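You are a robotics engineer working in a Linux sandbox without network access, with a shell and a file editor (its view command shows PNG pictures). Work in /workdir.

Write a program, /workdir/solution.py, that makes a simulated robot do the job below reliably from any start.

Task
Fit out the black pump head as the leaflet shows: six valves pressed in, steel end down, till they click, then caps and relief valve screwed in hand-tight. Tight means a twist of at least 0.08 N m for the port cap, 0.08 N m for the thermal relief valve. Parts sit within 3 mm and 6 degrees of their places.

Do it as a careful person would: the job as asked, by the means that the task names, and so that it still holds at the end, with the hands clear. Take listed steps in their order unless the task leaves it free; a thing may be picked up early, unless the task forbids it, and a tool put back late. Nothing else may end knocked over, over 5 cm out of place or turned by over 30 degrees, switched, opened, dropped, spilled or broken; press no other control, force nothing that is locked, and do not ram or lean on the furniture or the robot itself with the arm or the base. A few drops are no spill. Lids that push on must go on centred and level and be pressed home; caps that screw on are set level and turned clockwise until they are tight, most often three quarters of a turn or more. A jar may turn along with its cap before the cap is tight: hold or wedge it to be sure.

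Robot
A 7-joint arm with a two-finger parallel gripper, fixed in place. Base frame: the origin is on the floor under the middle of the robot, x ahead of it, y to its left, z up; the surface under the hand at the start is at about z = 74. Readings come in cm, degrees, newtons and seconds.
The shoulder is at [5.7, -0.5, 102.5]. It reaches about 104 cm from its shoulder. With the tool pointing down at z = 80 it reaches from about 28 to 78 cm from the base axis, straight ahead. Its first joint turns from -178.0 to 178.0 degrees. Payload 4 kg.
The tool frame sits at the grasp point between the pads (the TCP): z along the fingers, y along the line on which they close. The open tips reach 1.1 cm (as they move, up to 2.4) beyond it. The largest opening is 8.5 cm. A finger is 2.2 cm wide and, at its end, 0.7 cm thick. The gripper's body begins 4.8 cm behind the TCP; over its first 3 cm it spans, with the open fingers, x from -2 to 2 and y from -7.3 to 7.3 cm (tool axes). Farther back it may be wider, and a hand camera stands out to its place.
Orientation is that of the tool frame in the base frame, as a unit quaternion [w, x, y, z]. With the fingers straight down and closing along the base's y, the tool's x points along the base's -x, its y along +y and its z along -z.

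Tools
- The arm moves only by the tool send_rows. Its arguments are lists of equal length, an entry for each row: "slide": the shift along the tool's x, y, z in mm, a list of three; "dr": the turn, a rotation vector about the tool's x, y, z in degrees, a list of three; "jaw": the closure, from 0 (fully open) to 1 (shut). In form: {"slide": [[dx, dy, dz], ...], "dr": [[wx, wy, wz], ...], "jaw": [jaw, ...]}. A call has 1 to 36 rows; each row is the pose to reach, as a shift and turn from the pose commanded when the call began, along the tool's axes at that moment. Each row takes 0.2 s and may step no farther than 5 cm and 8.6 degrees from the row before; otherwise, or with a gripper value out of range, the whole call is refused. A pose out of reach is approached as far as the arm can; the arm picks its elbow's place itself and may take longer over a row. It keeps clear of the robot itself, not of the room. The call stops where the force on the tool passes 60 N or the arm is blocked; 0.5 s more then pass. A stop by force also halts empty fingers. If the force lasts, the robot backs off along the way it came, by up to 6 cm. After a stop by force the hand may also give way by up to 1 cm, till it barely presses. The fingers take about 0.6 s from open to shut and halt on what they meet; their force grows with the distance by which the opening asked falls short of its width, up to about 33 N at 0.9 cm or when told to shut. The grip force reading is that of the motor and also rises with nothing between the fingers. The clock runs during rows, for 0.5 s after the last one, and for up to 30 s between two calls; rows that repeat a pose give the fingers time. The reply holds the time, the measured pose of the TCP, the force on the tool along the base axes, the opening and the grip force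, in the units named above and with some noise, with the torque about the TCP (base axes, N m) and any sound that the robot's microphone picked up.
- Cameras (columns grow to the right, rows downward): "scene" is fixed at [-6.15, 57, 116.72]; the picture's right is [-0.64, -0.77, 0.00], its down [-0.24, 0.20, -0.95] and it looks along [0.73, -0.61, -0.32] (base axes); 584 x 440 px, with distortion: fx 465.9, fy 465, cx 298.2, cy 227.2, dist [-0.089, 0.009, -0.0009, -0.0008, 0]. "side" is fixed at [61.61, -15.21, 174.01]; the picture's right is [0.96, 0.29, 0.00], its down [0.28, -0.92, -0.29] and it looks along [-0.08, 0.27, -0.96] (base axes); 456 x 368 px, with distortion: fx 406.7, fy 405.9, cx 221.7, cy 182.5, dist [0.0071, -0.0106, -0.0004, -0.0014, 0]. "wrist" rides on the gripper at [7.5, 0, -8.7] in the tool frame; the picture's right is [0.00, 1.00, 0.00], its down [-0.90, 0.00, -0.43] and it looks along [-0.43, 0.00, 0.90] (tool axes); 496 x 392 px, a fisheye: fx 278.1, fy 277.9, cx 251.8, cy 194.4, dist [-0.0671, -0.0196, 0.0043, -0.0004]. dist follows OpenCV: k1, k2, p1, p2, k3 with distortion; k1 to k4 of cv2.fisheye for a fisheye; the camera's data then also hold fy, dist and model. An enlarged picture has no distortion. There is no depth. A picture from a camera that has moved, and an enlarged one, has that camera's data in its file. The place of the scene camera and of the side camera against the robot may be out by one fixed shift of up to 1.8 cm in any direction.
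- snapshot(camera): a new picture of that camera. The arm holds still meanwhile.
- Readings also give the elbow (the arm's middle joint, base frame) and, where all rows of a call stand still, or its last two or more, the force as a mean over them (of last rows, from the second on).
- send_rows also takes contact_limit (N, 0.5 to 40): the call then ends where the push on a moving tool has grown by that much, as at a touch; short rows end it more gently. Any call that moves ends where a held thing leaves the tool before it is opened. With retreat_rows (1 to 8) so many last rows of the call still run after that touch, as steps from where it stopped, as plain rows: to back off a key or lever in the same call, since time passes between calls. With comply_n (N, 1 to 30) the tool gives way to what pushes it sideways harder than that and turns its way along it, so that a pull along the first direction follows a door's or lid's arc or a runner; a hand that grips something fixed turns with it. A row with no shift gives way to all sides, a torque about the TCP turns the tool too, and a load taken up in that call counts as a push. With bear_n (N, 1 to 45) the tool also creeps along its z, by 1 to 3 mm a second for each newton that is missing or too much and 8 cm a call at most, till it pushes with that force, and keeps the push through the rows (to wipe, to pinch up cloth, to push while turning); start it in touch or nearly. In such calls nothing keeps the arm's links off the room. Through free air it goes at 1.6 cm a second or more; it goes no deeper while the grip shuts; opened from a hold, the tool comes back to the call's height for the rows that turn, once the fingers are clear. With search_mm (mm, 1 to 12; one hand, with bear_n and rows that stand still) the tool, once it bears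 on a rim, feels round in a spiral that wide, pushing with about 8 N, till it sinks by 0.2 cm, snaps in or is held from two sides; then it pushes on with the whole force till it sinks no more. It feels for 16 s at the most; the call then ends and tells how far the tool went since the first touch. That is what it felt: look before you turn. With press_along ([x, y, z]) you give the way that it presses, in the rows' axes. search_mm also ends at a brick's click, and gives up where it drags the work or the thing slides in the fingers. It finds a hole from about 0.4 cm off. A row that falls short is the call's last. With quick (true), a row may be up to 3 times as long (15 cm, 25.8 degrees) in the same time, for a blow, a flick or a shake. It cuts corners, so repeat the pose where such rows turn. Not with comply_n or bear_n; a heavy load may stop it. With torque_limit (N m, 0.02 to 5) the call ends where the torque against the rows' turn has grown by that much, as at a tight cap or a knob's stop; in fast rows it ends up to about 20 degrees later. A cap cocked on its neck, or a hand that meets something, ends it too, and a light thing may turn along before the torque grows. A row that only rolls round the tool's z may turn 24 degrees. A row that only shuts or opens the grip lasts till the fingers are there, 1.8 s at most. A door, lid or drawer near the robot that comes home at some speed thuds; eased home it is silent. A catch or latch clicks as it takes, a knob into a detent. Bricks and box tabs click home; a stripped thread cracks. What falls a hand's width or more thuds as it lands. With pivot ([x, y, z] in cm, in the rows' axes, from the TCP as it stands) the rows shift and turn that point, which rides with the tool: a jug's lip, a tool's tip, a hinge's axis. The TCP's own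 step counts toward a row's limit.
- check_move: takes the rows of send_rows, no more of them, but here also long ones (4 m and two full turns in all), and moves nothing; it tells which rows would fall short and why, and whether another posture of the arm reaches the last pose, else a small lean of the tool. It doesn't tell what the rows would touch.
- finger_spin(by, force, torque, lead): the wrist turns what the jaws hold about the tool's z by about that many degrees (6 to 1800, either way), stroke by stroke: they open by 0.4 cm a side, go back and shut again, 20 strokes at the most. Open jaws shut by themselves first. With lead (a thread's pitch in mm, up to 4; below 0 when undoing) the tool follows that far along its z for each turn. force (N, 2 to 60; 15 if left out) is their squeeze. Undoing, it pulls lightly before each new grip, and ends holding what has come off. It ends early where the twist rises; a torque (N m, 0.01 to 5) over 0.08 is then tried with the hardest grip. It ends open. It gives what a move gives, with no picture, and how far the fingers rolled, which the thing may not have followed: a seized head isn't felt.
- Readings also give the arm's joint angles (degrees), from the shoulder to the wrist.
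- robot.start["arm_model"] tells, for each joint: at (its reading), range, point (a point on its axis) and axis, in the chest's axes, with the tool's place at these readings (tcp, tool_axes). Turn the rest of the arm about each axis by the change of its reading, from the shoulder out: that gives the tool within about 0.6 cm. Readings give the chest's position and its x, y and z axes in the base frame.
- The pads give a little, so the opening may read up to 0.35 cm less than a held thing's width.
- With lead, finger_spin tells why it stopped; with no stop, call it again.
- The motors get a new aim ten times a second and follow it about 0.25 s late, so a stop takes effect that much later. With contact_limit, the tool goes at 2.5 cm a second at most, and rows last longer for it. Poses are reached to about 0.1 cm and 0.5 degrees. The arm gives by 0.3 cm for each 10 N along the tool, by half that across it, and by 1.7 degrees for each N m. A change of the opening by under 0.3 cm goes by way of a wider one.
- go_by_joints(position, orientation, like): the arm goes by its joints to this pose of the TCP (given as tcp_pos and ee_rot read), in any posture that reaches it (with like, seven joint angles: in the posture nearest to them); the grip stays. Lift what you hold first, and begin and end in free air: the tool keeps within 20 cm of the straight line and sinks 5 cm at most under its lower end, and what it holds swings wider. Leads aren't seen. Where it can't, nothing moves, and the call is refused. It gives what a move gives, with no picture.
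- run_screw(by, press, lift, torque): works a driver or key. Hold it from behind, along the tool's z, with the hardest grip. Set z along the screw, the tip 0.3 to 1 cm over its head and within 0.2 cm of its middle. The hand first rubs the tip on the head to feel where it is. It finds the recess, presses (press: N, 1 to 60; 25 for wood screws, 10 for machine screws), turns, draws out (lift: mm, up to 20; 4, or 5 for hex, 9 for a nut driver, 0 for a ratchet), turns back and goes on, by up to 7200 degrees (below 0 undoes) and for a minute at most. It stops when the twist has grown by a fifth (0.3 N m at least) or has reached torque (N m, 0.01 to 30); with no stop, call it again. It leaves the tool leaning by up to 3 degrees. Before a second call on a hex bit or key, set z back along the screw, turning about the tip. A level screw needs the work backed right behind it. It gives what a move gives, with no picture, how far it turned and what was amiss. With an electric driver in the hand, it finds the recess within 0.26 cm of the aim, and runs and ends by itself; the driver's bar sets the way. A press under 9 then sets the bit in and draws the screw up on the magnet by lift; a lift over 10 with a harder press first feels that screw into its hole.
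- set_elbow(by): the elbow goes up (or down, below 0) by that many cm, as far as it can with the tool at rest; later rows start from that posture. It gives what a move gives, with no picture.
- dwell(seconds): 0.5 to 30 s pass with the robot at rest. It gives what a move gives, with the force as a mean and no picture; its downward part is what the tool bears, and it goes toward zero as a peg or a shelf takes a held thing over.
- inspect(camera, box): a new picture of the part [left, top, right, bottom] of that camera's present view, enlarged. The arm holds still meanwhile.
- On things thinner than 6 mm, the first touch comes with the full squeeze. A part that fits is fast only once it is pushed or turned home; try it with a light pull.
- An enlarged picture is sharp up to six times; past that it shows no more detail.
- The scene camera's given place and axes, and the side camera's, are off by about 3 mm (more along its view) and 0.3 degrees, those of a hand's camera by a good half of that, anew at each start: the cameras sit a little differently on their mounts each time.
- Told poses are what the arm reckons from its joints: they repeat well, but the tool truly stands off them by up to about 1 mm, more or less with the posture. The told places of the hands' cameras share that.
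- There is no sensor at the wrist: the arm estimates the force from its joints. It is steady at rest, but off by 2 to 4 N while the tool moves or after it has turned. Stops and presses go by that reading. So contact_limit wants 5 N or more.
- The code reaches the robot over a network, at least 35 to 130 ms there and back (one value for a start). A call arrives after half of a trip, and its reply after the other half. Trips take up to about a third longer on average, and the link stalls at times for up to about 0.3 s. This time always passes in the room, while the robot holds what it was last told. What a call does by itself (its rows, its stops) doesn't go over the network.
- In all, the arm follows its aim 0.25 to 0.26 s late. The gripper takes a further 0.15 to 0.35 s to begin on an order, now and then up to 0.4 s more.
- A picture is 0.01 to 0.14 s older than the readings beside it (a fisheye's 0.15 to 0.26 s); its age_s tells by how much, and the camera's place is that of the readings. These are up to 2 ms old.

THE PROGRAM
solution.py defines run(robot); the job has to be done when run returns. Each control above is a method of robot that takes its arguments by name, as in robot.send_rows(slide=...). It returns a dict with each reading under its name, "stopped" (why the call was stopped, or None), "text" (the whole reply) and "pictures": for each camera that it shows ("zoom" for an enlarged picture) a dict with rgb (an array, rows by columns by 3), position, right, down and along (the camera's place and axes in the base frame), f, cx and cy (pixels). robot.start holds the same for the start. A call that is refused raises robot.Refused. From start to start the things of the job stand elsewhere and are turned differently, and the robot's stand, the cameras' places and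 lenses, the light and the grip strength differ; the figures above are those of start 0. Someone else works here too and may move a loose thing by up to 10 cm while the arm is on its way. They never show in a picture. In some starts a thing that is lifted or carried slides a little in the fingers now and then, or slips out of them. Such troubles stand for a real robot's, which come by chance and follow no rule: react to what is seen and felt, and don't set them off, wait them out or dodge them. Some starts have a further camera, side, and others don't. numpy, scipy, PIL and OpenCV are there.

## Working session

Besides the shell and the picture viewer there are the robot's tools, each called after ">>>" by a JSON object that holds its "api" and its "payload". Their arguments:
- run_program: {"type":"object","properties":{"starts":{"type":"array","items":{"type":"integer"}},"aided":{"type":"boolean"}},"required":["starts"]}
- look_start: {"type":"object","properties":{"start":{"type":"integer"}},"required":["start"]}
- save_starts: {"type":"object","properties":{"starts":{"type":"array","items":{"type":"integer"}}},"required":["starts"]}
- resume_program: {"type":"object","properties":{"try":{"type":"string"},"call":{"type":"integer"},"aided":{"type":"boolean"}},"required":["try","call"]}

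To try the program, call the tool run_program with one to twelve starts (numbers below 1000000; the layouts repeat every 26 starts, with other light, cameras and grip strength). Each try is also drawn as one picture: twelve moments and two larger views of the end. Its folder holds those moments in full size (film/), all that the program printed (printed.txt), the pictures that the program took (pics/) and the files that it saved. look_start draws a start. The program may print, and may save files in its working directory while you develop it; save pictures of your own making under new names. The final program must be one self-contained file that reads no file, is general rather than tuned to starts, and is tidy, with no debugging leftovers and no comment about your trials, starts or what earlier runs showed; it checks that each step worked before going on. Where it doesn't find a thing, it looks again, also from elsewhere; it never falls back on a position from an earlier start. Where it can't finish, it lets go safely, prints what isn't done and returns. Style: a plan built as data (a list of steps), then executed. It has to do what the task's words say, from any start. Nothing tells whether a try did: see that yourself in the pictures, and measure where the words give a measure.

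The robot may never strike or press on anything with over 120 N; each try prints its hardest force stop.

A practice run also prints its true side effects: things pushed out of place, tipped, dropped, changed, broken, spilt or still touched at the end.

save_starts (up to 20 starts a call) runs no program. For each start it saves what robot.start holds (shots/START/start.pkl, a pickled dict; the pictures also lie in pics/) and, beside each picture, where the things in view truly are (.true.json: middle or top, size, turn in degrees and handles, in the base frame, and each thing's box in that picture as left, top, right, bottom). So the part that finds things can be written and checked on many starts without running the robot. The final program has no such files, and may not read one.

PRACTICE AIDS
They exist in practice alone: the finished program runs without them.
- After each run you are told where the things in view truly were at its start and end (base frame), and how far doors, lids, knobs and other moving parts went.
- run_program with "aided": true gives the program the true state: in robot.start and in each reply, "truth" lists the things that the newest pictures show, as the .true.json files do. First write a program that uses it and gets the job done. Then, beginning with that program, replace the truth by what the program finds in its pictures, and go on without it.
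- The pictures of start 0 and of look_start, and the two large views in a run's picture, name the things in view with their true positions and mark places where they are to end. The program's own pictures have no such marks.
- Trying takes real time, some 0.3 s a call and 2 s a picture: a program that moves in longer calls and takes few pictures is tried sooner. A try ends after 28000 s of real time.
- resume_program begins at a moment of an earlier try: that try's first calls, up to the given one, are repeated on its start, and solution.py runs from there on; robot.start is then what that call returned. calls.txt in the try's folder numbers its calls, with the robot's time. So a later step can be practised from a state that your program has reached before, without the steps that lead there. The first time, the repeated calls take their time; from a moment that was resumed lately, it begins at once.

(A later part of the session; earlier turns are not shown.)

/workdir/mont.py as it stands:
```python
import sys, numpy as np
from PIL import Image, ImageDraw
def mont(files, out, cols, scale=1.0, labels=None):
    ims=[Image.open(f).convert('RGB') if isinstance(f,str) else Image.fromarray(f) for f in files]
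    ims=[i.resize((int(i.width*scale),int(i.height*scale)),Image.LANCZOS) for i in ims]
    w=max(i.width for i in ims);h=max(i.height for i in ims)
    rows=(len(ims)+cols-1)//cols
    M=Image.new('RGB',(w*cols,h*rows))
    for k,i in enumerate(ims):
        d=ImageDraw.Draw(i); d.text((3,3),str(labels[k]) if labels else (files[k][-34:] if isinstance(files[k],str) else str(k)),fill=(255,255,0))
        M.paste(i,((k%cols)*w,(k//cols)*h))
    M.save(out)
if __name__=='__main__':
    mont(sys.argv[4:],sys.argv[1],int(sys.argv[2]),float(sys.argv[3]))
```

```bash
cd /workdir; cat > lib0.py <<'E'
import numpy as np, cv2, pickle, time
from scipy.spatial.transform import Rotation as Rot
def quat2R(q): return Rot.from_quat([q[1],q[2],q[3],q[0]]).as_matrix()
def R2quat(R):
    q=Rot.from_matrix(R).as_quat(); return [float(q[3]),float(q[0]),float(q[1]),float(q[2])]
def down(yaw, lean=0.0):
    R=np.diag([-1.,1,-1])
    return Rot.from_euler('z',yaw,degrees=True).as_matrix()@Rot.from_euler('y',-lean,degrees=True).as_matrix()@R
def project(pic,P):
    P=np.atleast_2d(np.asarray(P,float))-pic['position']
    C=P@np.array([pic['right'],pic['down'],pic['along']]).T
    f=pic['f'];fy=pic.get('fy',f);d=pic.get('dist')
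    if pic.get('model')=='fisheye':
        r=np.hypot(C[:,0],C[:,1])+1e-12;th=np.arctan2(r,C[:,2])
        td=th*(1+d[0]*th**2+d[1]*th**4+d[2]*th**6+d[3]*th**8)
        x=C[:,0]/r*td;y=C[:,1]/r*td
    else:
        x=C[:,0]/C[:,2];y=C[:,1]/C[:,2]
        if d is not None:
            r2=x*x+y*y;k=1+d[0]*r2+d[1]*r2**2+d[4]*r2**3
            x,y=x*k+2*d[2]*x*y+d[3]*(r2+2*x*x),y*k+d[2]*(r2+2*y*y)+2*d[3]*x*y
    return np.c_[pic['cx']+f*x,pic['cy']+fy*y]
class Arm:
    def __init__(s,robot):
        s.r=robot;s.last=robot.start;s.jaw=0.0
        s.p=np.array(s.last['tcp_pos']);s.R=quat2R(s.last['ee_rot'])
    def sync(s):
        s.p=np.array(s.last['tcp_pos']);s.R=quat2R(s.last['ee_rot'])
    def show(s,tag=''):
        r=s.last
        print(tag,'t',r['t'],'p',r['tcp_pos'],'cmd',s.p.round(2),'dR',np.degrees(Rot.from_matrix(s.R.T@quat2R(r['ee_rot'])).as_rotvec()).round(2),'F',r['force'],'T',r['wrist_torque'],'w',r['gripper_width'],r['grip_force'],'stop',r['stopped'], [l for l in r['text'].split('\n') if not l.startswith(('t:','tcp_pos','ee_rot','force:','wrist_t','gripper_w','grip_f','elbow','chest','joint a'))])
    def move(s,p=None,R=None,jaw=None,step=4.0,astep=8.0,hold=0,**kw):
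        p=s.p if p is None else np.array(p,float);R=s.R if R is None else R
        if jaw is not None:s.jaw=jaw
        d=s.R.T@(p-s.p);w=np.degrees(Rot.from_matrix(s.R.T@R).as_rotvec())
        n=int(max(1,np.ceil(np.linalg.norm(d)/step),np.ceil(np.linalg.norm(w)/astep)))
        u=[(i+1)/n for i in range(n)]+[1.0]*hold
        s.last=s.r.send_rows(slide=[(d*10*k).tolist() for k in u],dr=[(w*k).tolist() for k in u],jaw=[s.jaw]*len(u),**kw)
        s.p=p;s.R=R
        if s.last['stopped']: s.sync()
        return s.last
E
cat > mk.sh <<'E'
#!/bin/bash
cat lib0.py $1 > solution.py
E
chmod +x mk.sh
cat > e1.py <<'E'
def run(robot):
    a=Arm(robot)
    print(robot.start.keys()); print(robot.start.get('truth'))
    pics=[]
    def zoom(cam,box):
        r=robot.inspect(camera=cam,box=[int(b) for b in box]); p=r['pictures']['zoom']; pics.append(p)
        print({k:(v if k!='rgb' else v.shape) for k,v in p.items()}); return p
    def snap(cam):
        r=robot.snapshot(camera=cam); p=r['pictures'][cam]; pics.append(p); print(r['t']); return p
    zoom('side',[300,0,456,120]); zoom('side',[310,80,456,230]); zoom('scene',[0,140,140,340]); zoom('scene',[170,240,290,360])
    a.move([68,17,92],down(45));a.show()
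    print(a.last['text'],a.last['pictures'].keys())
    p=snap('wrist')
    c=project(p,[[63,17,78]])[0]
    zoom('wrist',[c[0]-110,c[1]-90,c[0]+110,c[1]+90])
    a.move([52,23,84],down(45));a.show()
    p=snap('wrist')
    for q in ([49.9,22.8,76.1],[47.5,17.9,75.2]):
        c=project(p,[q])[0]
        zoom('wrist',[c[0]-45,c[1]-45,c[0]+45,c[1]+45])
    a.move([52,23,100],down(45));a.show()
    a.move([68,26,100],down(45,45));a.show()
    p=snap('wrist')
    zoom('wrist',[120,60,380,260])
    pickle.dump(pics,open('pics.pkl','wb'))
E
./mk.sh e1.py
```

```text
(no output)
```

>>> {"api": "run_program", "payload": {"starts": [0], "aided": true}}

```text
start 0: the program crashed; ended at 3 s after 6 calls; force stops 0; side effects: none; picture: runs/003_start0/film.png
truly, at the start (base frame, cm): check valve middle [42.0, 6.2, 75.2], turned -104.0 degrees; check valve middle [52.0, 28.7, 75.2], turned -118.0 degrees; check valve middle [56.6, 1.4, 75.2], turned -36.0 degrees; check valve middle [68.8, 34.4, 75.2], turned -63.0 degrees; check valve middle [50.2, 10.6, 75.2], turned -26.0 degrees; check valve middle [47.5, 17.9, 75.2], turned -148.0 degrees; port cap middle [76.2, 0.9, 75.1], turned -146.0 degrees; port cap middle [80.5, 8.7, 75.1], turned 46.0 degrees; port cap middle [49.1, 2.8, 75.1], turned 102.0 degrees; port cap middle [72.3, 26.8, 75.1], turned -104.0 degrees; port cap middle [63.3, -0.7, 75.1], turned -97.0 degrees; port cap middle [82.3, 17.9, 75.1], turned 27.0 degrees; thermal relief valve middle [49.9, 22.8, 76.1], turned -172.0 degrees; oil seal middle [81.0, -6.8, 74.4], turned 140.0 degrees; ceramic plunger middle [85.5, -1.8, 75.5], turned 140.0 degrees
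truly, at the end (base frame, cm): check valve middle [42.0, 6.2, 75.2], turned -104.0 degrees; check valve middle [52.0, 28.7, 75.2], turned -118.0 degrees; check valve middle [56.6, 1.4, 75.2], turned -36.0 degrees; check valve middle [68.8, 34.4, 75.2], turned -63.0 degrees; check valve middle [50.2, 10.6, 75.2], turned -26.0 degrees; check valve middle [47.5, 17.9, 75.2], turned -148.0 degrees; port cap middle [76.2, 0.9, 75.1], turned -146.0 degrees; port cap middle [80.5, 8.7, 75.1], turned 46.0 degrees; port cap middle [49.1, 2.8, 75.1], turned 102.0 degrees; port cap middle [72.3, 26.8, 75.1], turned -104.0 degrees; port cap middle [63.3, -0.7, 75.1], turned -97.0 degrees; port cap middle [82.3, 17.9, 75.1], turned 27.0 degrees; thermal relief valve middle [49.9, 22.8, 76.1], turned -172.0 degrees; valve leaflet middle [88.0, 34.4, 87.3], turned -47.0 degrees; ceramic plunger middle [85.5, -1.8, 75.5], turned 140.0 degrees; oil seal middle [81.0, -6.8, 74.4], turned 140.0 degrees
t': 0, 'foot_top_z': [74.0, 77.0]}]
{'position': array([ 61.61, -15.21, 174.01]), 'right': array([0.9577, 0.2878, 0.    ]), 'down': array([ 0.2758, -0.9178, -0.2857]), 'along': array([-0.0822,  0.2736, -0.9583]), 'f': 1186.0, 'cx': -228.5, 'cy': 544.1, 'age_s': 0.041, 'rgb': (373, 456, 3)}
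{'position': array([ 61.61, -15.21, 174.01]), 'right': array([0.9577, 0.2878, 0.    ]), 'down': array([ 0.2758, -0.9178, -0.2857]), 'along': array([-0.0822,  0.2736, -0.9583]), 'f': 1007.7, 'cx': -132.8, 'cy': 254.2, 'age_s': 0.104, 'rgb': (373, 456, 3)}
{'position': array([ -6.15,  57.  , 116.72]), 'right': array([-0.6427, -0.7661,  0.    ]), 'down': array([-0.2434,  0.2042, -0.9482]), 'along': array([ 0.7264, -0.6094, -0.3177]), 'f': 986.9, 'cx': 677.4, 'cy': 192.2, 'age_s': 0.081, 'rgb': (443, 584, 3)}
{'position': array([ -6.15,  57.  , 116.72]), 'right': array([-0.6427, -0.7661,  0.    ]), 'down': array([-0.2434,  0.2042, -0.9482]), 'along': array([ 0.7264, -0.6094, -0.3177]), 'f': 1688.0, 'cx': 542.1, 'cy': -46.5, 'age_s': 0.057, 'rgb': (443, 584, 3)}
 t 3.3 p [66.81, 16.07, 92.7] cmd [68. 17. 92.] dR [-0.11 -0.04  3.53] F [1.3, -0.7, -1.2] T [0.3, 0.15, 0.03] w 8.51 0.0 stop None ['out of reach, approached as far as the arm can: row 6 (row 6: joint 7 at its end (1 is at the shoulder); short by 1.7 cm and 3.0 degrees)', "joints allow a turn about the tool's z of: [350.0, 0.0]"]
t: 3.3
tcp_pos: [66.81, 16.07, 92.7]
ee_rot: [0.0, -0.354, 0.935, 0.001]
force: [1.3, -0.7, -1.2]
wrist_torque: [0.3, 0.15, 0.03]
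gripper_width: 8.51
grip_force: 0.0
joint angles: [-5.5, 76.9, -104.4, 49.9, 88.8, 109.3, 175.2]
elbow: [46.49, -5.3, 112.61]
out of reach, approached as far as the arm can: row 6 (row 6: joint 7 at its end (1 is at the shoulder); short by 1.7 cm and 3.0 degrees)
joints allow a turn about the tool's z of: [350.0, 0.0]
chest position: [0.0, 0.01, 102.48]
chest axes: [[1.0, 0.0, 0.0], [0.0, 1.0, 0.0], [0.0, 0.0, 1.0]] dict_keys([])
Traceback (most recent call last):
  File "solution.py", line 54, in run
    p=snap('wrist')
  File "solution.py", line 50, in snap
    r=robot.snapshot(camera=cam); p=r['pictures'][cam]; pics.append(p); print(r['t']); return p
                                                                              ~^^^^^
KeyError: 't'
```

```bash
cd /workdir; ls -R runs | head -40; cat runs/003_start0/calls.txt; python3 - <<'E'
import pickle,numpy as np
from scipy.spatial.transform import Rotation as Rot
np.set_printoptions(precision=2,suppress=True)
for i in (0,5,8,13):
    s=pickle.load(open(f'shots/{i}/start.pkl','rb'));m=s['arm_model']
    def fk(q):
        R=np.eye(3);t=np.zeros(3);pts=[];ax=[]
        for j in range(7):
            p=np.array(m['point'][j]);a=np.array(m['axis'][j]);a=a/np.linalg.norm(a)
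            pts.append(R@p+t);ax.append(R@a)
            Rj=Rot.from_rotvec(a*np.radians(q[j]-m['at'][j])).as_matrix()
            t=t+R@(p-Rj@p);R=R@Rj
        return R@m['tcp']+t,R@np.array(m['tool_axes']).T,np.array(pts),np.array(ax)
    print(m['at'],m['range'])
    for q in ([0]*7,[0,30,0,90,0,60,90]):
        print(*fk(q),sep='\n')
    if i==5: break
E
```

```text
runs:
003_start0

runs/003_start0:
calls.txt
film
film.png
pics
printed.txt
solution.py

runs/003_start0/film:
00_0s.png
01_0s.png
02_0s.png
03_0s.png
04_0s.png
05_0s.png
06_3s.png
07_3s.png
08_3s.png
09_3s.png
10_3s.png
11_3s.png

runs/003_start0/pics:
000_scene.json
000_scene.png
000_side.json
000_side.png
000_wrist.json
000_wrist.png
001_zoom.json
001_zoom.png
002_zoom.json
002_zoom.png
003_zoom.json
003_zoom.png
004_zoom.json
004_zoom.png
1 0.1 s inspect
2 0.2 s inspect
3 0.3 s inspect
4 0.4 s inspect
5 3.3 s send_rows
6 3.5 s snapshot
[-29.3, 32.8, -57.89, 82.33, 27.8, 80.0, 150.78] [[-175.0, 175.0], [-126.0, 126.0], [-175.0, 175.0], [2.0, 145.0], [-175.0, 175.0], [-117.0, 117.0], [-175.0, 175.0]]
[  6.     0.14 104.46]
[[-1. -0. -0.]
 [ 0. -1. -0.]
 [-0. -0.  1.]]
[[  6.     0.   -12.84]
 [  6.    -0.54   0.  ]
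 [  6.    -1.17  21.03]
 [  6.    -0.54  42.07]
 [  5.99   0.1   62.92]
 [  6.     0.12  73.51]
 [  6.     0.14  90.25]]
[[ 0.  0.  1.]
 [ 0.  1.  0.]
 [ 0.  0. -1.]
 [ 0.  1.  0.]
 [ 0.  0. -1.]
 [ 0.  1.  0.]
 [ 0.  0. -1.]]
[ 54.26   0.14 -10.23]
[[ 0.  1.  0.]
 [ 1. -0.  0.]
 [ 0.  0. -1.]]
[[  6.     0.   -12.84]
 [  6.    -0.54   0.  ]
 [ 16.52  -1.17  18.22]
 [ 27.04  -0.54  36.44]
 [ 45.09   0.1   26.02]
 [ 54.26   0.12  20.72]
 [ 54.26   0.14   3.98]]
[[ 0.    0.    1.  ]
 [ 0.    1.    0.  ]
 [-0.5   0.   -0.87]
 [ 0.    1.    0.  ]
 [-0.87  0.    0.5 ]
 [ 0.    1.    0.  ]
 [-0.   -0.    1.  ]]
[12.54, 28.91, 43.33, 79.97, -19.7, 78.88, -148.93] [[-175.0, 175.0], [-126.0, 126.0], [-175.0, 175.0], [2.0, 145.0], [-175.0, 175.0], [-117.0, 117.0], [-175.0, 175.0]]
[  6.     0.13 104.46]
[[-1.  0.  0.]
 [-0. -1. -0.]
 [ 0. -0.  1.]]
[[  6.     0.   -12.84]
 [  6.    -0.53   0.  ]
 [  6.    -1.18  21.04]
 [  5.99  -0.53  42.07]
 [  5.99   0.1   62.92]
 [  6.     0.12  73.51]
 [  5.99   0.13  90.25]]
[[ 0.  0.  1.]
 [-0.  1.  0.]
 [ 0.  0. -1.]
 [-0.  1.  0.]
 [-0.  0. -1.]
 [ 0.  1. -0.]
 [-0.  0. -1.]]
[ 54.27   0.14 -10.23]
[[-0.  1. -0.]
 [ 1.  0. -0.]
 [-0. -0. -1.]]
[[  6.     0.   -12.84]
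 [  6.    -0.53   0.  ]
 [ 16.52  -1.18  18.22]
 [ 27.03  -0.53  36.44]
 [ 45.09   0.1   26.02]
 [ 54.25   0.12  20.72]
 [ 54.26   0.14   3.98]]
[[ 0.    0.    1.  ]
 [-0.    1.    0.  ]
 [-0.5  -0.   -0.87]
 [-0.    1.    0.  ]
 [-0.87 -0.    0.5 ]
 [-0.    1.    0.  ]
 [ 0.    0.    1.  ]]
```

View /workdir/runs/003_start0/film.png

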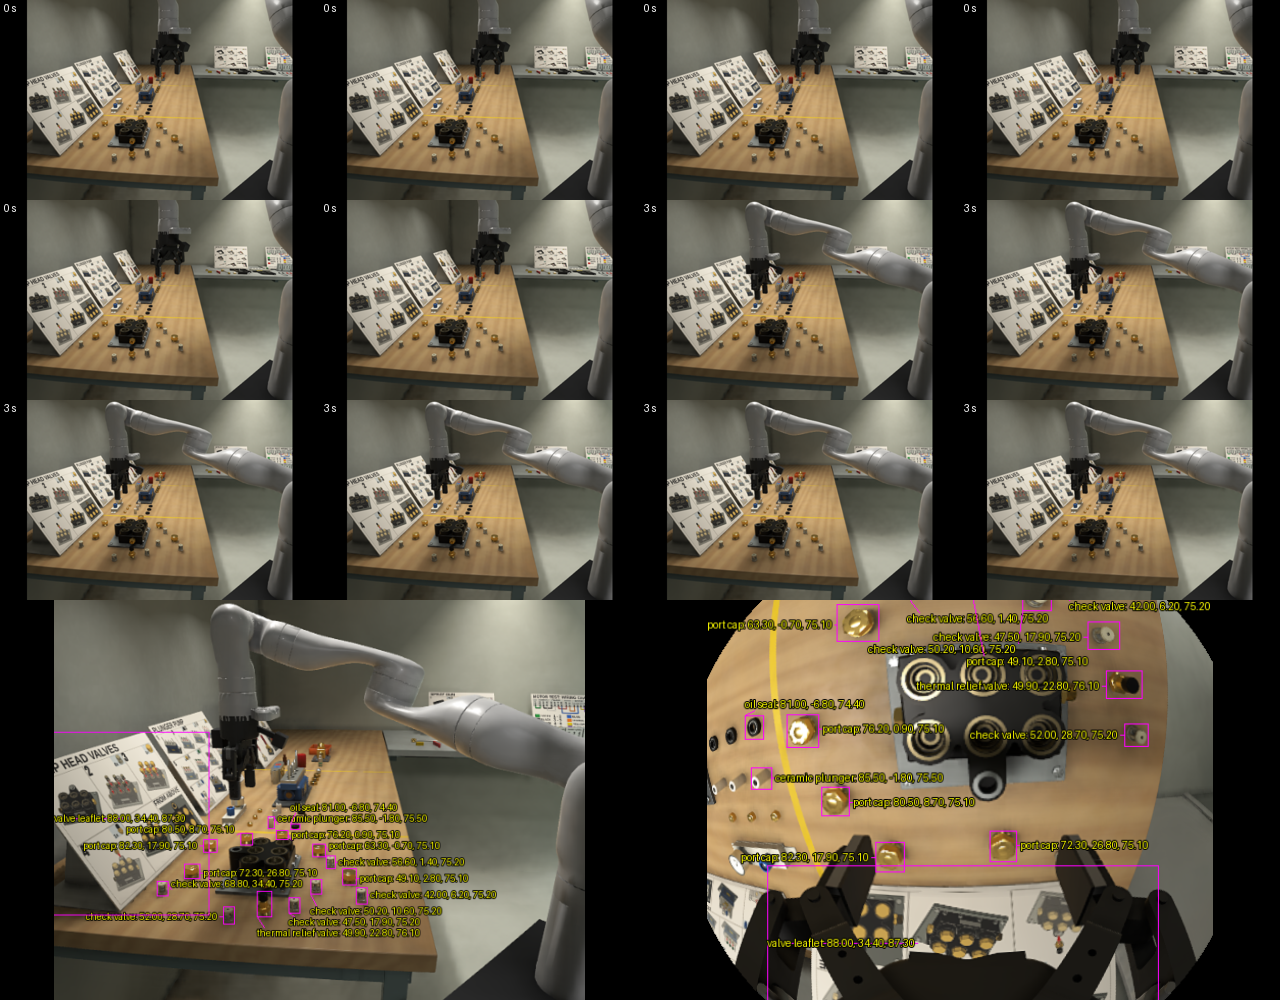

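```bash
cd /workdir; python3 mont.py v/a.png 2 1.5 runs/003_start0/pics/00{1,2,3,4}_zoom.png
```

```text
(no output)
```

View /workdir/v/a.png

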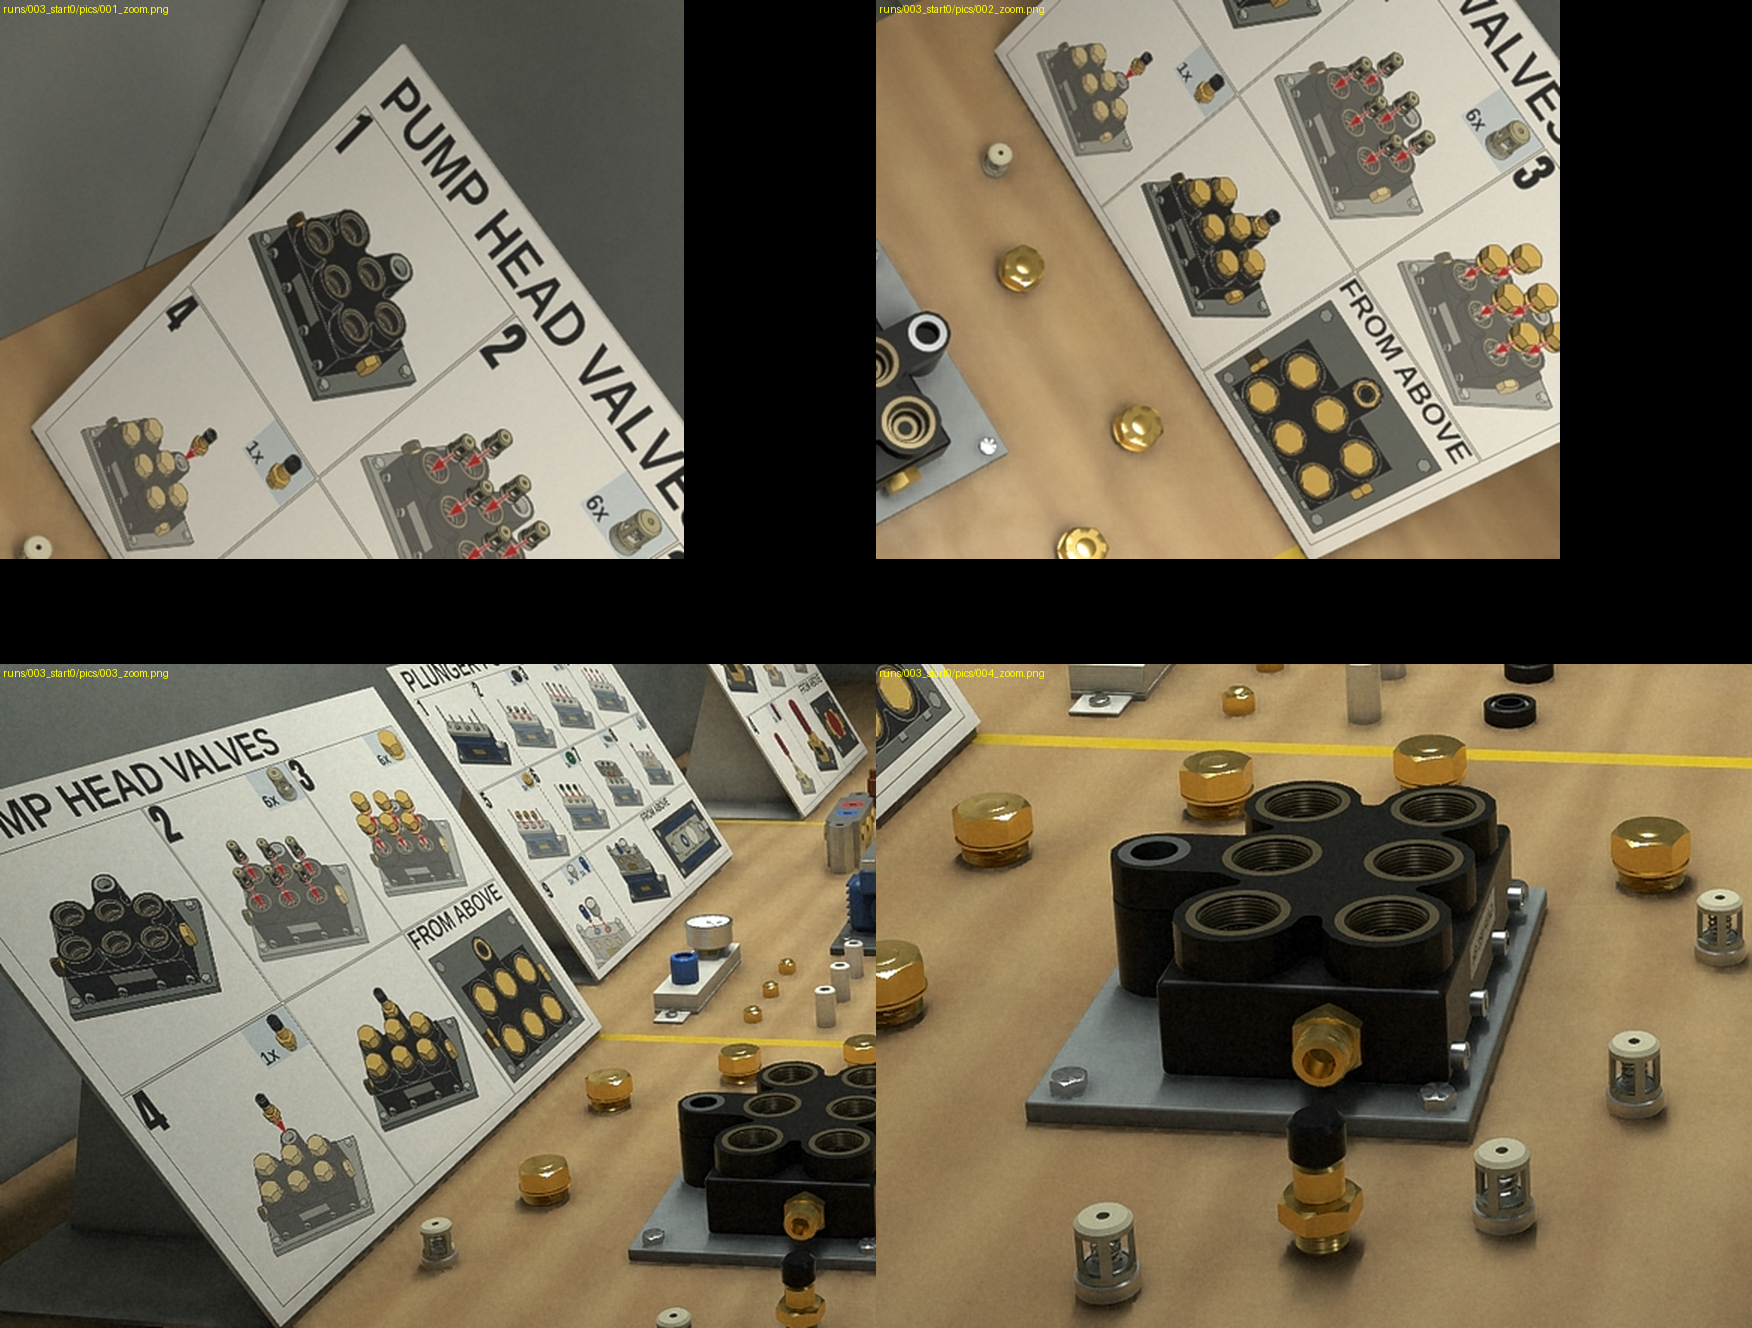

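```bash
cd /workdir; cat >> lib0.py <<'E'
class Kin:
    def __init__(s,start):
        s.m=start['arm_model'];s.o=np.array(start['chest position'])
    def fk(s,q):
        m=s.m;R=np.eye(3);t=np.zeros(3)
        for j in range(7):
            p=np.array(m['point'][j]);a=np.array(m['axis'][j]);a=a/np.linalg.norm(a)
            Rj=Rot.from_rotvec(a*np.radians(q[j]-m['at'][j])).as_matrix()
            t=t+R@(p-Rj@p);R=R@Rj
        return R@m['tcp']+t+s.o,R@np.array(m['tool_axes']).T
def snapz(a,P,half,cam='wrist'):
    r=a.r.snapshot(camera=cam)['pictures'][cam]
    c=project(r,[P])[0]
    return r,a.r.inspect(camera=cam,box=[int(c[0]-half*1.27),int(c[1]-half),int(c[0]+half*1.27),int(c[1]+half)])['pictures']['zoom']
def gj(a,p,R):
    az=np.degrees(np.arctan2(p[1],p[0]-6))
    a.last=a.r.go_by_joints(position=list(map(float,p)),orientation=R2quat(R),like=[az,40,0,70,0,70,0]);a.p=np.array(p,float);a.R=R
E
cat > e2.py <<'E'
def run(robot):
    a=Arm(robot)
    pics=[]
    gj(a,[58,14,98],down(180+15));a.show();print(a.last['text'])
    H=np.array([63.5,15.5,78.5])
    for yaw,dz in ((225,12),(135,12),(45,12),(300,12),(225,6)):
        R=down(yaw)
        # camera above the head
        p=H+[0,0,dz]-R@[3,0,0]
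        if yaw==300: a.move(p,down(180))
        a.move(p,R,hold=2);a.show();print(a.last['joint angles'])
        pics+=snapz(a,H,100 if dz>8 else 130)
    for q,yaw in (([49.9,22.8,76.1],200),([50.2,10.6,75.2],180),([49.1,2.8,75.1],180)):
        a.move(a.p+[0,0,3])
        a.move([q[0],q[1],88],down(yaw))
        a.move([q[0]-4,q[1],81],down(yaw),hold=2);a.show();print(a.last['joint angles'])
        pics+=snapz(a,q,50)
    a.move([50,10,95],down(180))
    print(robot.snapshot(camera='scene').keys())
    pickle.dump(pics,open('pics.pkl','wb'))
E
./mk.sh e2.py
```

```text
(no output)
```

>>> {"api": "run_program", "payload": {"starts": [0], "aided": true}}

```text
start 0: the program ran to its end; ended at 43 s after 34 calls; force stops 0; side effects: none; picture: runs/004_start0/film.png
truly, at the start (base frame, cm): check valve middle [42.0, 6.2, 75.2], turned -104.0 degrees; check valve middle [52.0, 28.7, 75.2], turned -118.0 degrees; check valve middle [56.6, 1.4, 75.2], turned -36.0 degrees; check valve middle [68.8, 34.4, 75.2], turned -63.0 degrees; check valve middle [50.2, 10.6, 75.2], turned -26.0 degrees; check valve middle [47.5, 17.9, 75.2], turned -148.0 degrees; port cap middle [76.2, 0.9, 75.1], turned -146.0 degrees; port cap middle [80.5, 8.7, 75.1], turned 46.0 degrees; port cap middle [49.1, 2.8, 75.1], turned 102.0 degrees; port cap middle [72.3, 26.8, 75.1], turned -104.0 degrees; port cap middle [63.3, -0.7, 75.1], turned -97.0 degrees; port cap middle [82.3, 17.9, 75.1], turned 27.0 degrees; thermal relief valve middle [49.9, 22.8, 76.1], turned -172.0 degrees; oil seal middle [81.0, -6.8, 74.4], turned 140.0 degrees; ceramic plunger middle [85.5, -1.8, 75.5], turned 140.0 degrees
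truly, at the end (base frame, cm): check valve middle [42.0, 6.2, 75.2], turned -104.0 degrees; check valve middle [52.0, 28.7, 75.2], turned -118.0 degrees; check valve middle [56.6, 1.4, 75.2], turned -36.0 degrees; check valve middle [68.8, 34.4, 75.2], turned -63.0 degrees; check valve middle [50.2, 10.6, 75.2], turned -26.0 degrees; check valve middle [47.5, 17.9, 75.2], turned -148.0 degrees; port cap middle [76.2, 0.9, 75.1], turned -146.0 degrees; port cap middle [80.5, 8.7, 75.1], turned 46.0 degrees; port cap middle [49.1, 2.8, 75.1], turned 102.0 degrees; port cap middle [72.3, 26.8, 75.1], turned -104.0 degrees; port cap middle [63.3, -0.7, 75.1], turned -97.0 degrees; port cap middle [82.3, 17.9, 75.1], turned 27.0 degrees; thermal relief valve middle [49.9, 22.8, 76.1], turned -172.0 degrees; oil seal middle [81.0, -6.8, 74.4], turned 140.0 degrees; ceramic plunger middle [85.5, -1.8, 75.5], turned 140.0 degrees

joint angles: [12.6, 34.4, -4.2, 70.9, 2.5, 75.0, -1.6]
elbow: [29.29, 4.6, 137.21]
chest position: [0.0, 0.01, 102.48]
chest axes: [[1.0, 0.0, 0.0], [0.0, 1.0, 0.0], [0.0, 0.0, 1.0]]
 t 10.2 p [61.39, 13.37, 90.51] cmd [61.38 13.38 90.5 ] dR [-0.02 -0.26 -0.03] F [-0.9, -4.2, -3.4] T [0.24, -0.11, 0.28] w 8.51 0.0 stop None ['mean force: [-0.38, -3.97, -3.08]', "joints allow a turn about the tool's z of: [240.0, -180.0]"]
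[8.0, 42.6, -10.7, 70.8, 7.9, 67.4, 26.0]
 t 13.8 p [61.42, 17.6, 90.53] cmd [61.38 17.62 90.5 ] dR [ 0.11 -0.04 -0.08] F [1.0, -2.8, -2.5] T [-0.01, 0.24, 0.28] w 8.51 0.1 stop None ['mean force: [0.71, -3.17, -2.96]', "joints allow a turn about the tool's z of: [140.0, -270.0]"]
[23.1, 43.4, 11.3, 68.6, -8.4, 68.7, -56.8]
 t 17.4 p [65.63, 17.63, 90.49] cmd [65.62 17.62 90.5 ] dR [ 0.    0.   -0.13] F [-0.6, -0.4, -2.3] T [-0.26, 0.05, 0.19] w 8.51 0.0 stop None ['mean force: [-0.43, -0.42, -2.59]', "joints allow a turn about the tool's z of: [40.0, -350.0]"]
[29.4, 51.2, 31.5, 57.1, -24.6, 77.4, -137.5]
 t 25.9 p [64.97, 12.91, 90.52] cmd [65.  12.9 90.5] dR [-0.21 -0.14  0.1 ] F [0.8, -1.8, -4.1] T [-0.04, 0.26, 0.09] w 8.51 0.0 stop None ['mean force: [0.93, -1.84, -4.01]', "joints allow a turn about the tool's z of: [310.0, -90.0]"]
[0.7, 49.2, -26.3, 61.5, 20.6, 73.3, 95.3]
 t 29.1 p [61.42, 13.41, 84.54] cmd [61.38 13.38 84.5 ] dR [ 0.04 -0.11  0.18] F [0.9, -2.8, -4.1] T [0.01, 0.21, 0.22] w 8.51 0.0 stop None ['mean force: [1.4, -2.74, -3.55]', "joints allow a turn about the tool's z of: [240.0, -180.0]"]
[9.2, 46.2, -8.0, 75.2, 6.8, 59.0, 26.5]
 t 33.3 p [45.86, 22.79, 81.03] cmd [45.9 22.8 81. ] dR [ 0.07  0.25 -0.04] F [0.9, -4.4, -4.4] T [0.28, 0.29, 0.18] w 8.51 0.1 stop None ['mean force: [1.53, -4.37, -3.76]', "joints allow a turn about the tool's z of: [220.0, -240.0]"]
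[28.0, 37.4, -2.4, 102.4, 2.2, 40.1, -11.6]
 t 37.4 p [46.18, 10.6, 81.06] cmd [46.2 10.6 81. ] dR [-0.11  0.   -0.11] F [1.7, -3.6, -3.0] T [0.07, 0.3, 0.19] w 8.51 0.0 stop None ['mean force: [1.2, -3.32, -3.25]', "joints allow a turn about the tool's z of: [220.0, -250.0]"]
[16.3, 33.5, 2.4, 110.9, -2.1, 35.6, -12.6]
 t 41.3 p [45.07, 2.84, 81.05] cmd [45.1  2.8 81. ] dR [-0.11  0.   -0.11] F [1.6, -1.8, -2.0] T [-0.21, 0.28, 0.31] w 8.51 0.0 stop None ['mean force: [1.38, -1.9, -2.06]', "joints allow a turn about the tool's z of: [230.0, -240.0]"]
[5.7, 31.5, 2.4, 115.4, -2.1, 33.1, -1.9]
dict_keys(['stopped', 'text', 'taken', 'truth', 'pictures'])
```

```bash
cd /workdir; ls runs/004_start0 runs/004_start0/pics; cd runs/004_start0/pics; python3 /workdir/mont.py /workdir/v/a.png 3 1.3 $(ls *_zoom.png); python3 /workdir/mont.py /workdir/v/b.png 3 1 $(ls *_wrist.png); cat ../calls.txt; head -c 1500 ../printed.txt
```

```text
runs/004_start0:
calls.txt
film
film.png
pics
pics.pkl
printed.txt
solution.py

runs/004_start0/pics:
000_scene.json
000_scene.png
000_side.json
000_side.png
000_wrist.json
000_wrist.png
004_wrist.json
004_wrist.png
005_zoom.json
005_zoom.png
008_wrist.json
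008_wrist.png
009_zoom.json
009_zoom.png
011_wrist.json
011_wrist.png
012_zoom.json
012_zoom.png
016_wrist.json
016_wrist.png
017_zoom.json
017_zoom.png
020_wrist.json
020_wrist.png
021_zoom.json
021_zoom.png
025_wrist.json
025_wrist.png
026_zoom.json
026_zoom.png
031_wrist.json
031_wrist.png
032_zoom.json
032_zoom.png
037_wrist.json
037_wrist.png
038_zoom.json
038_zoom.png
040_scene.json
040_scene.png
1 8.4 s go_by_joints
2 10.2 s send_rows
3 10.3 s snapshot
4 10.4 s inspect
5 13.8 s send_rows
6 13.9 s snapshot
7 14.0 s inspect
8 17.4 s send_rows
9 17.5 s snapshot
10 17.6 s inspect
11 21.6 s send_rows
12 25.9 s send_rows
13 26.0 s snapshot
14 26.1 s inspect
15 29.1 s send_rows
16 29.2 s snapshot
17 29.3 s inspect
18 30.1 s send_rows
19 31.7 s send_rows
20 33.3 s send_rows
21 33.4 s snapshot
22 33.5 s inspect
23 34.4 s send_rows
24 35.8 s send_rows
25 37.4 s send_rows
26 37.5 s snapshot
27 37.6 s inspect
28 38.4 s send_rows
29 39.7 s send_rows
30 41.3 s send_rows
31 41.4 s snapshot
32 41.5 s inspect
33 43.3 s send_rows
34 43.4 s snapshot
 t 8.4 p [58.0, 13.97, 98.03] cmd [58. 14. 98.] dR [ 0.04 -0.34 -0.06] F [0.6, -3.2, -4.1] T [0.14, 0.22, 0.2] w 8.51 0.0 stop None []
t: 8.4
tcp_pos: [58.0, 13.97, 98.03]
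ee_rot: [0.0, 0.991, 0.131, -0.003]
force: [0.6, -3.2, -4.1]
wrist_torque: [0.14, 0.22, 0.2]
gripper_width: 8.51
grip_force: 0.0
joint angles: [12.6, 34.4, -4.2, 70.9, 2.5, 75.0, -1.6]
elbow: [29.29, 4.6, 137.21]
chest position: [0.0, 0.01, 102.48]
chest axes: [[1.0, 0.0, 0.0], [0.0, 1.0, 0.0], [0.0, 0.0, 1.0]]
 t 10.2 p [61.39, 13.37, 90.51] cmd [61.38 13.38 90.5 ] dR [-0.02 -0.26 -0.03] F [-0.9, -4.2, -3.4] T [0.24, -0.11, 0.28] w 8.51 0.0 stop None ['mean force: [-0.38, -3.97, -3.08]', "joints allow a turn about the tool's z of: [240.0, -180.0]"]
[8.0, 42.6, -10.7, 70.8, 7.9, 67.4, 26.0]
 t 13.8 p [61.42, 17.6, 90.53] cmd [61.38 17.62 90.5 ] dR [ 0.11 -0.04 -0.08] F [1.0, -2.8, -2.5] T [-0.01, 0.24, 0.28] w 8.51 0.1 stop None ['mean force: [0.71, -3.17, -2.96]', "joints allow a turn about the tool's z of: [140.0, -270.0]"]
[23.1, 43.4, 11.3, 68.6, -8.4, 68.7, -56.8]
 t 17.4 p [65.63, 17.63, 90.49] cmd [65.62 17.62 90.5 ] dR [ 0.    0.   -0.13] F [-0.6, -0.4, -2.3] T [-0.26, 0.05, 0.19] w 8.51 0.0 stop None ['mean force: [-0.43, -0.42, -2.59]', "joints allow a turn about the tool's z of: [40.0, -350.0]"]
[29.4, 51.2, 31.5, 57.1, -24.6, 77.4, -137.5]
 t 25.9 p [64.97, 12.91, 90.52] cmd [65.  12.9 90.5] dR [-0.21 -0.14  0.1 ] F [0.8, -1.8, -4.1] T [-0.04, 0.26, 0.09] w 8.51 0.0 stop None ['mean force: [0.93
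```

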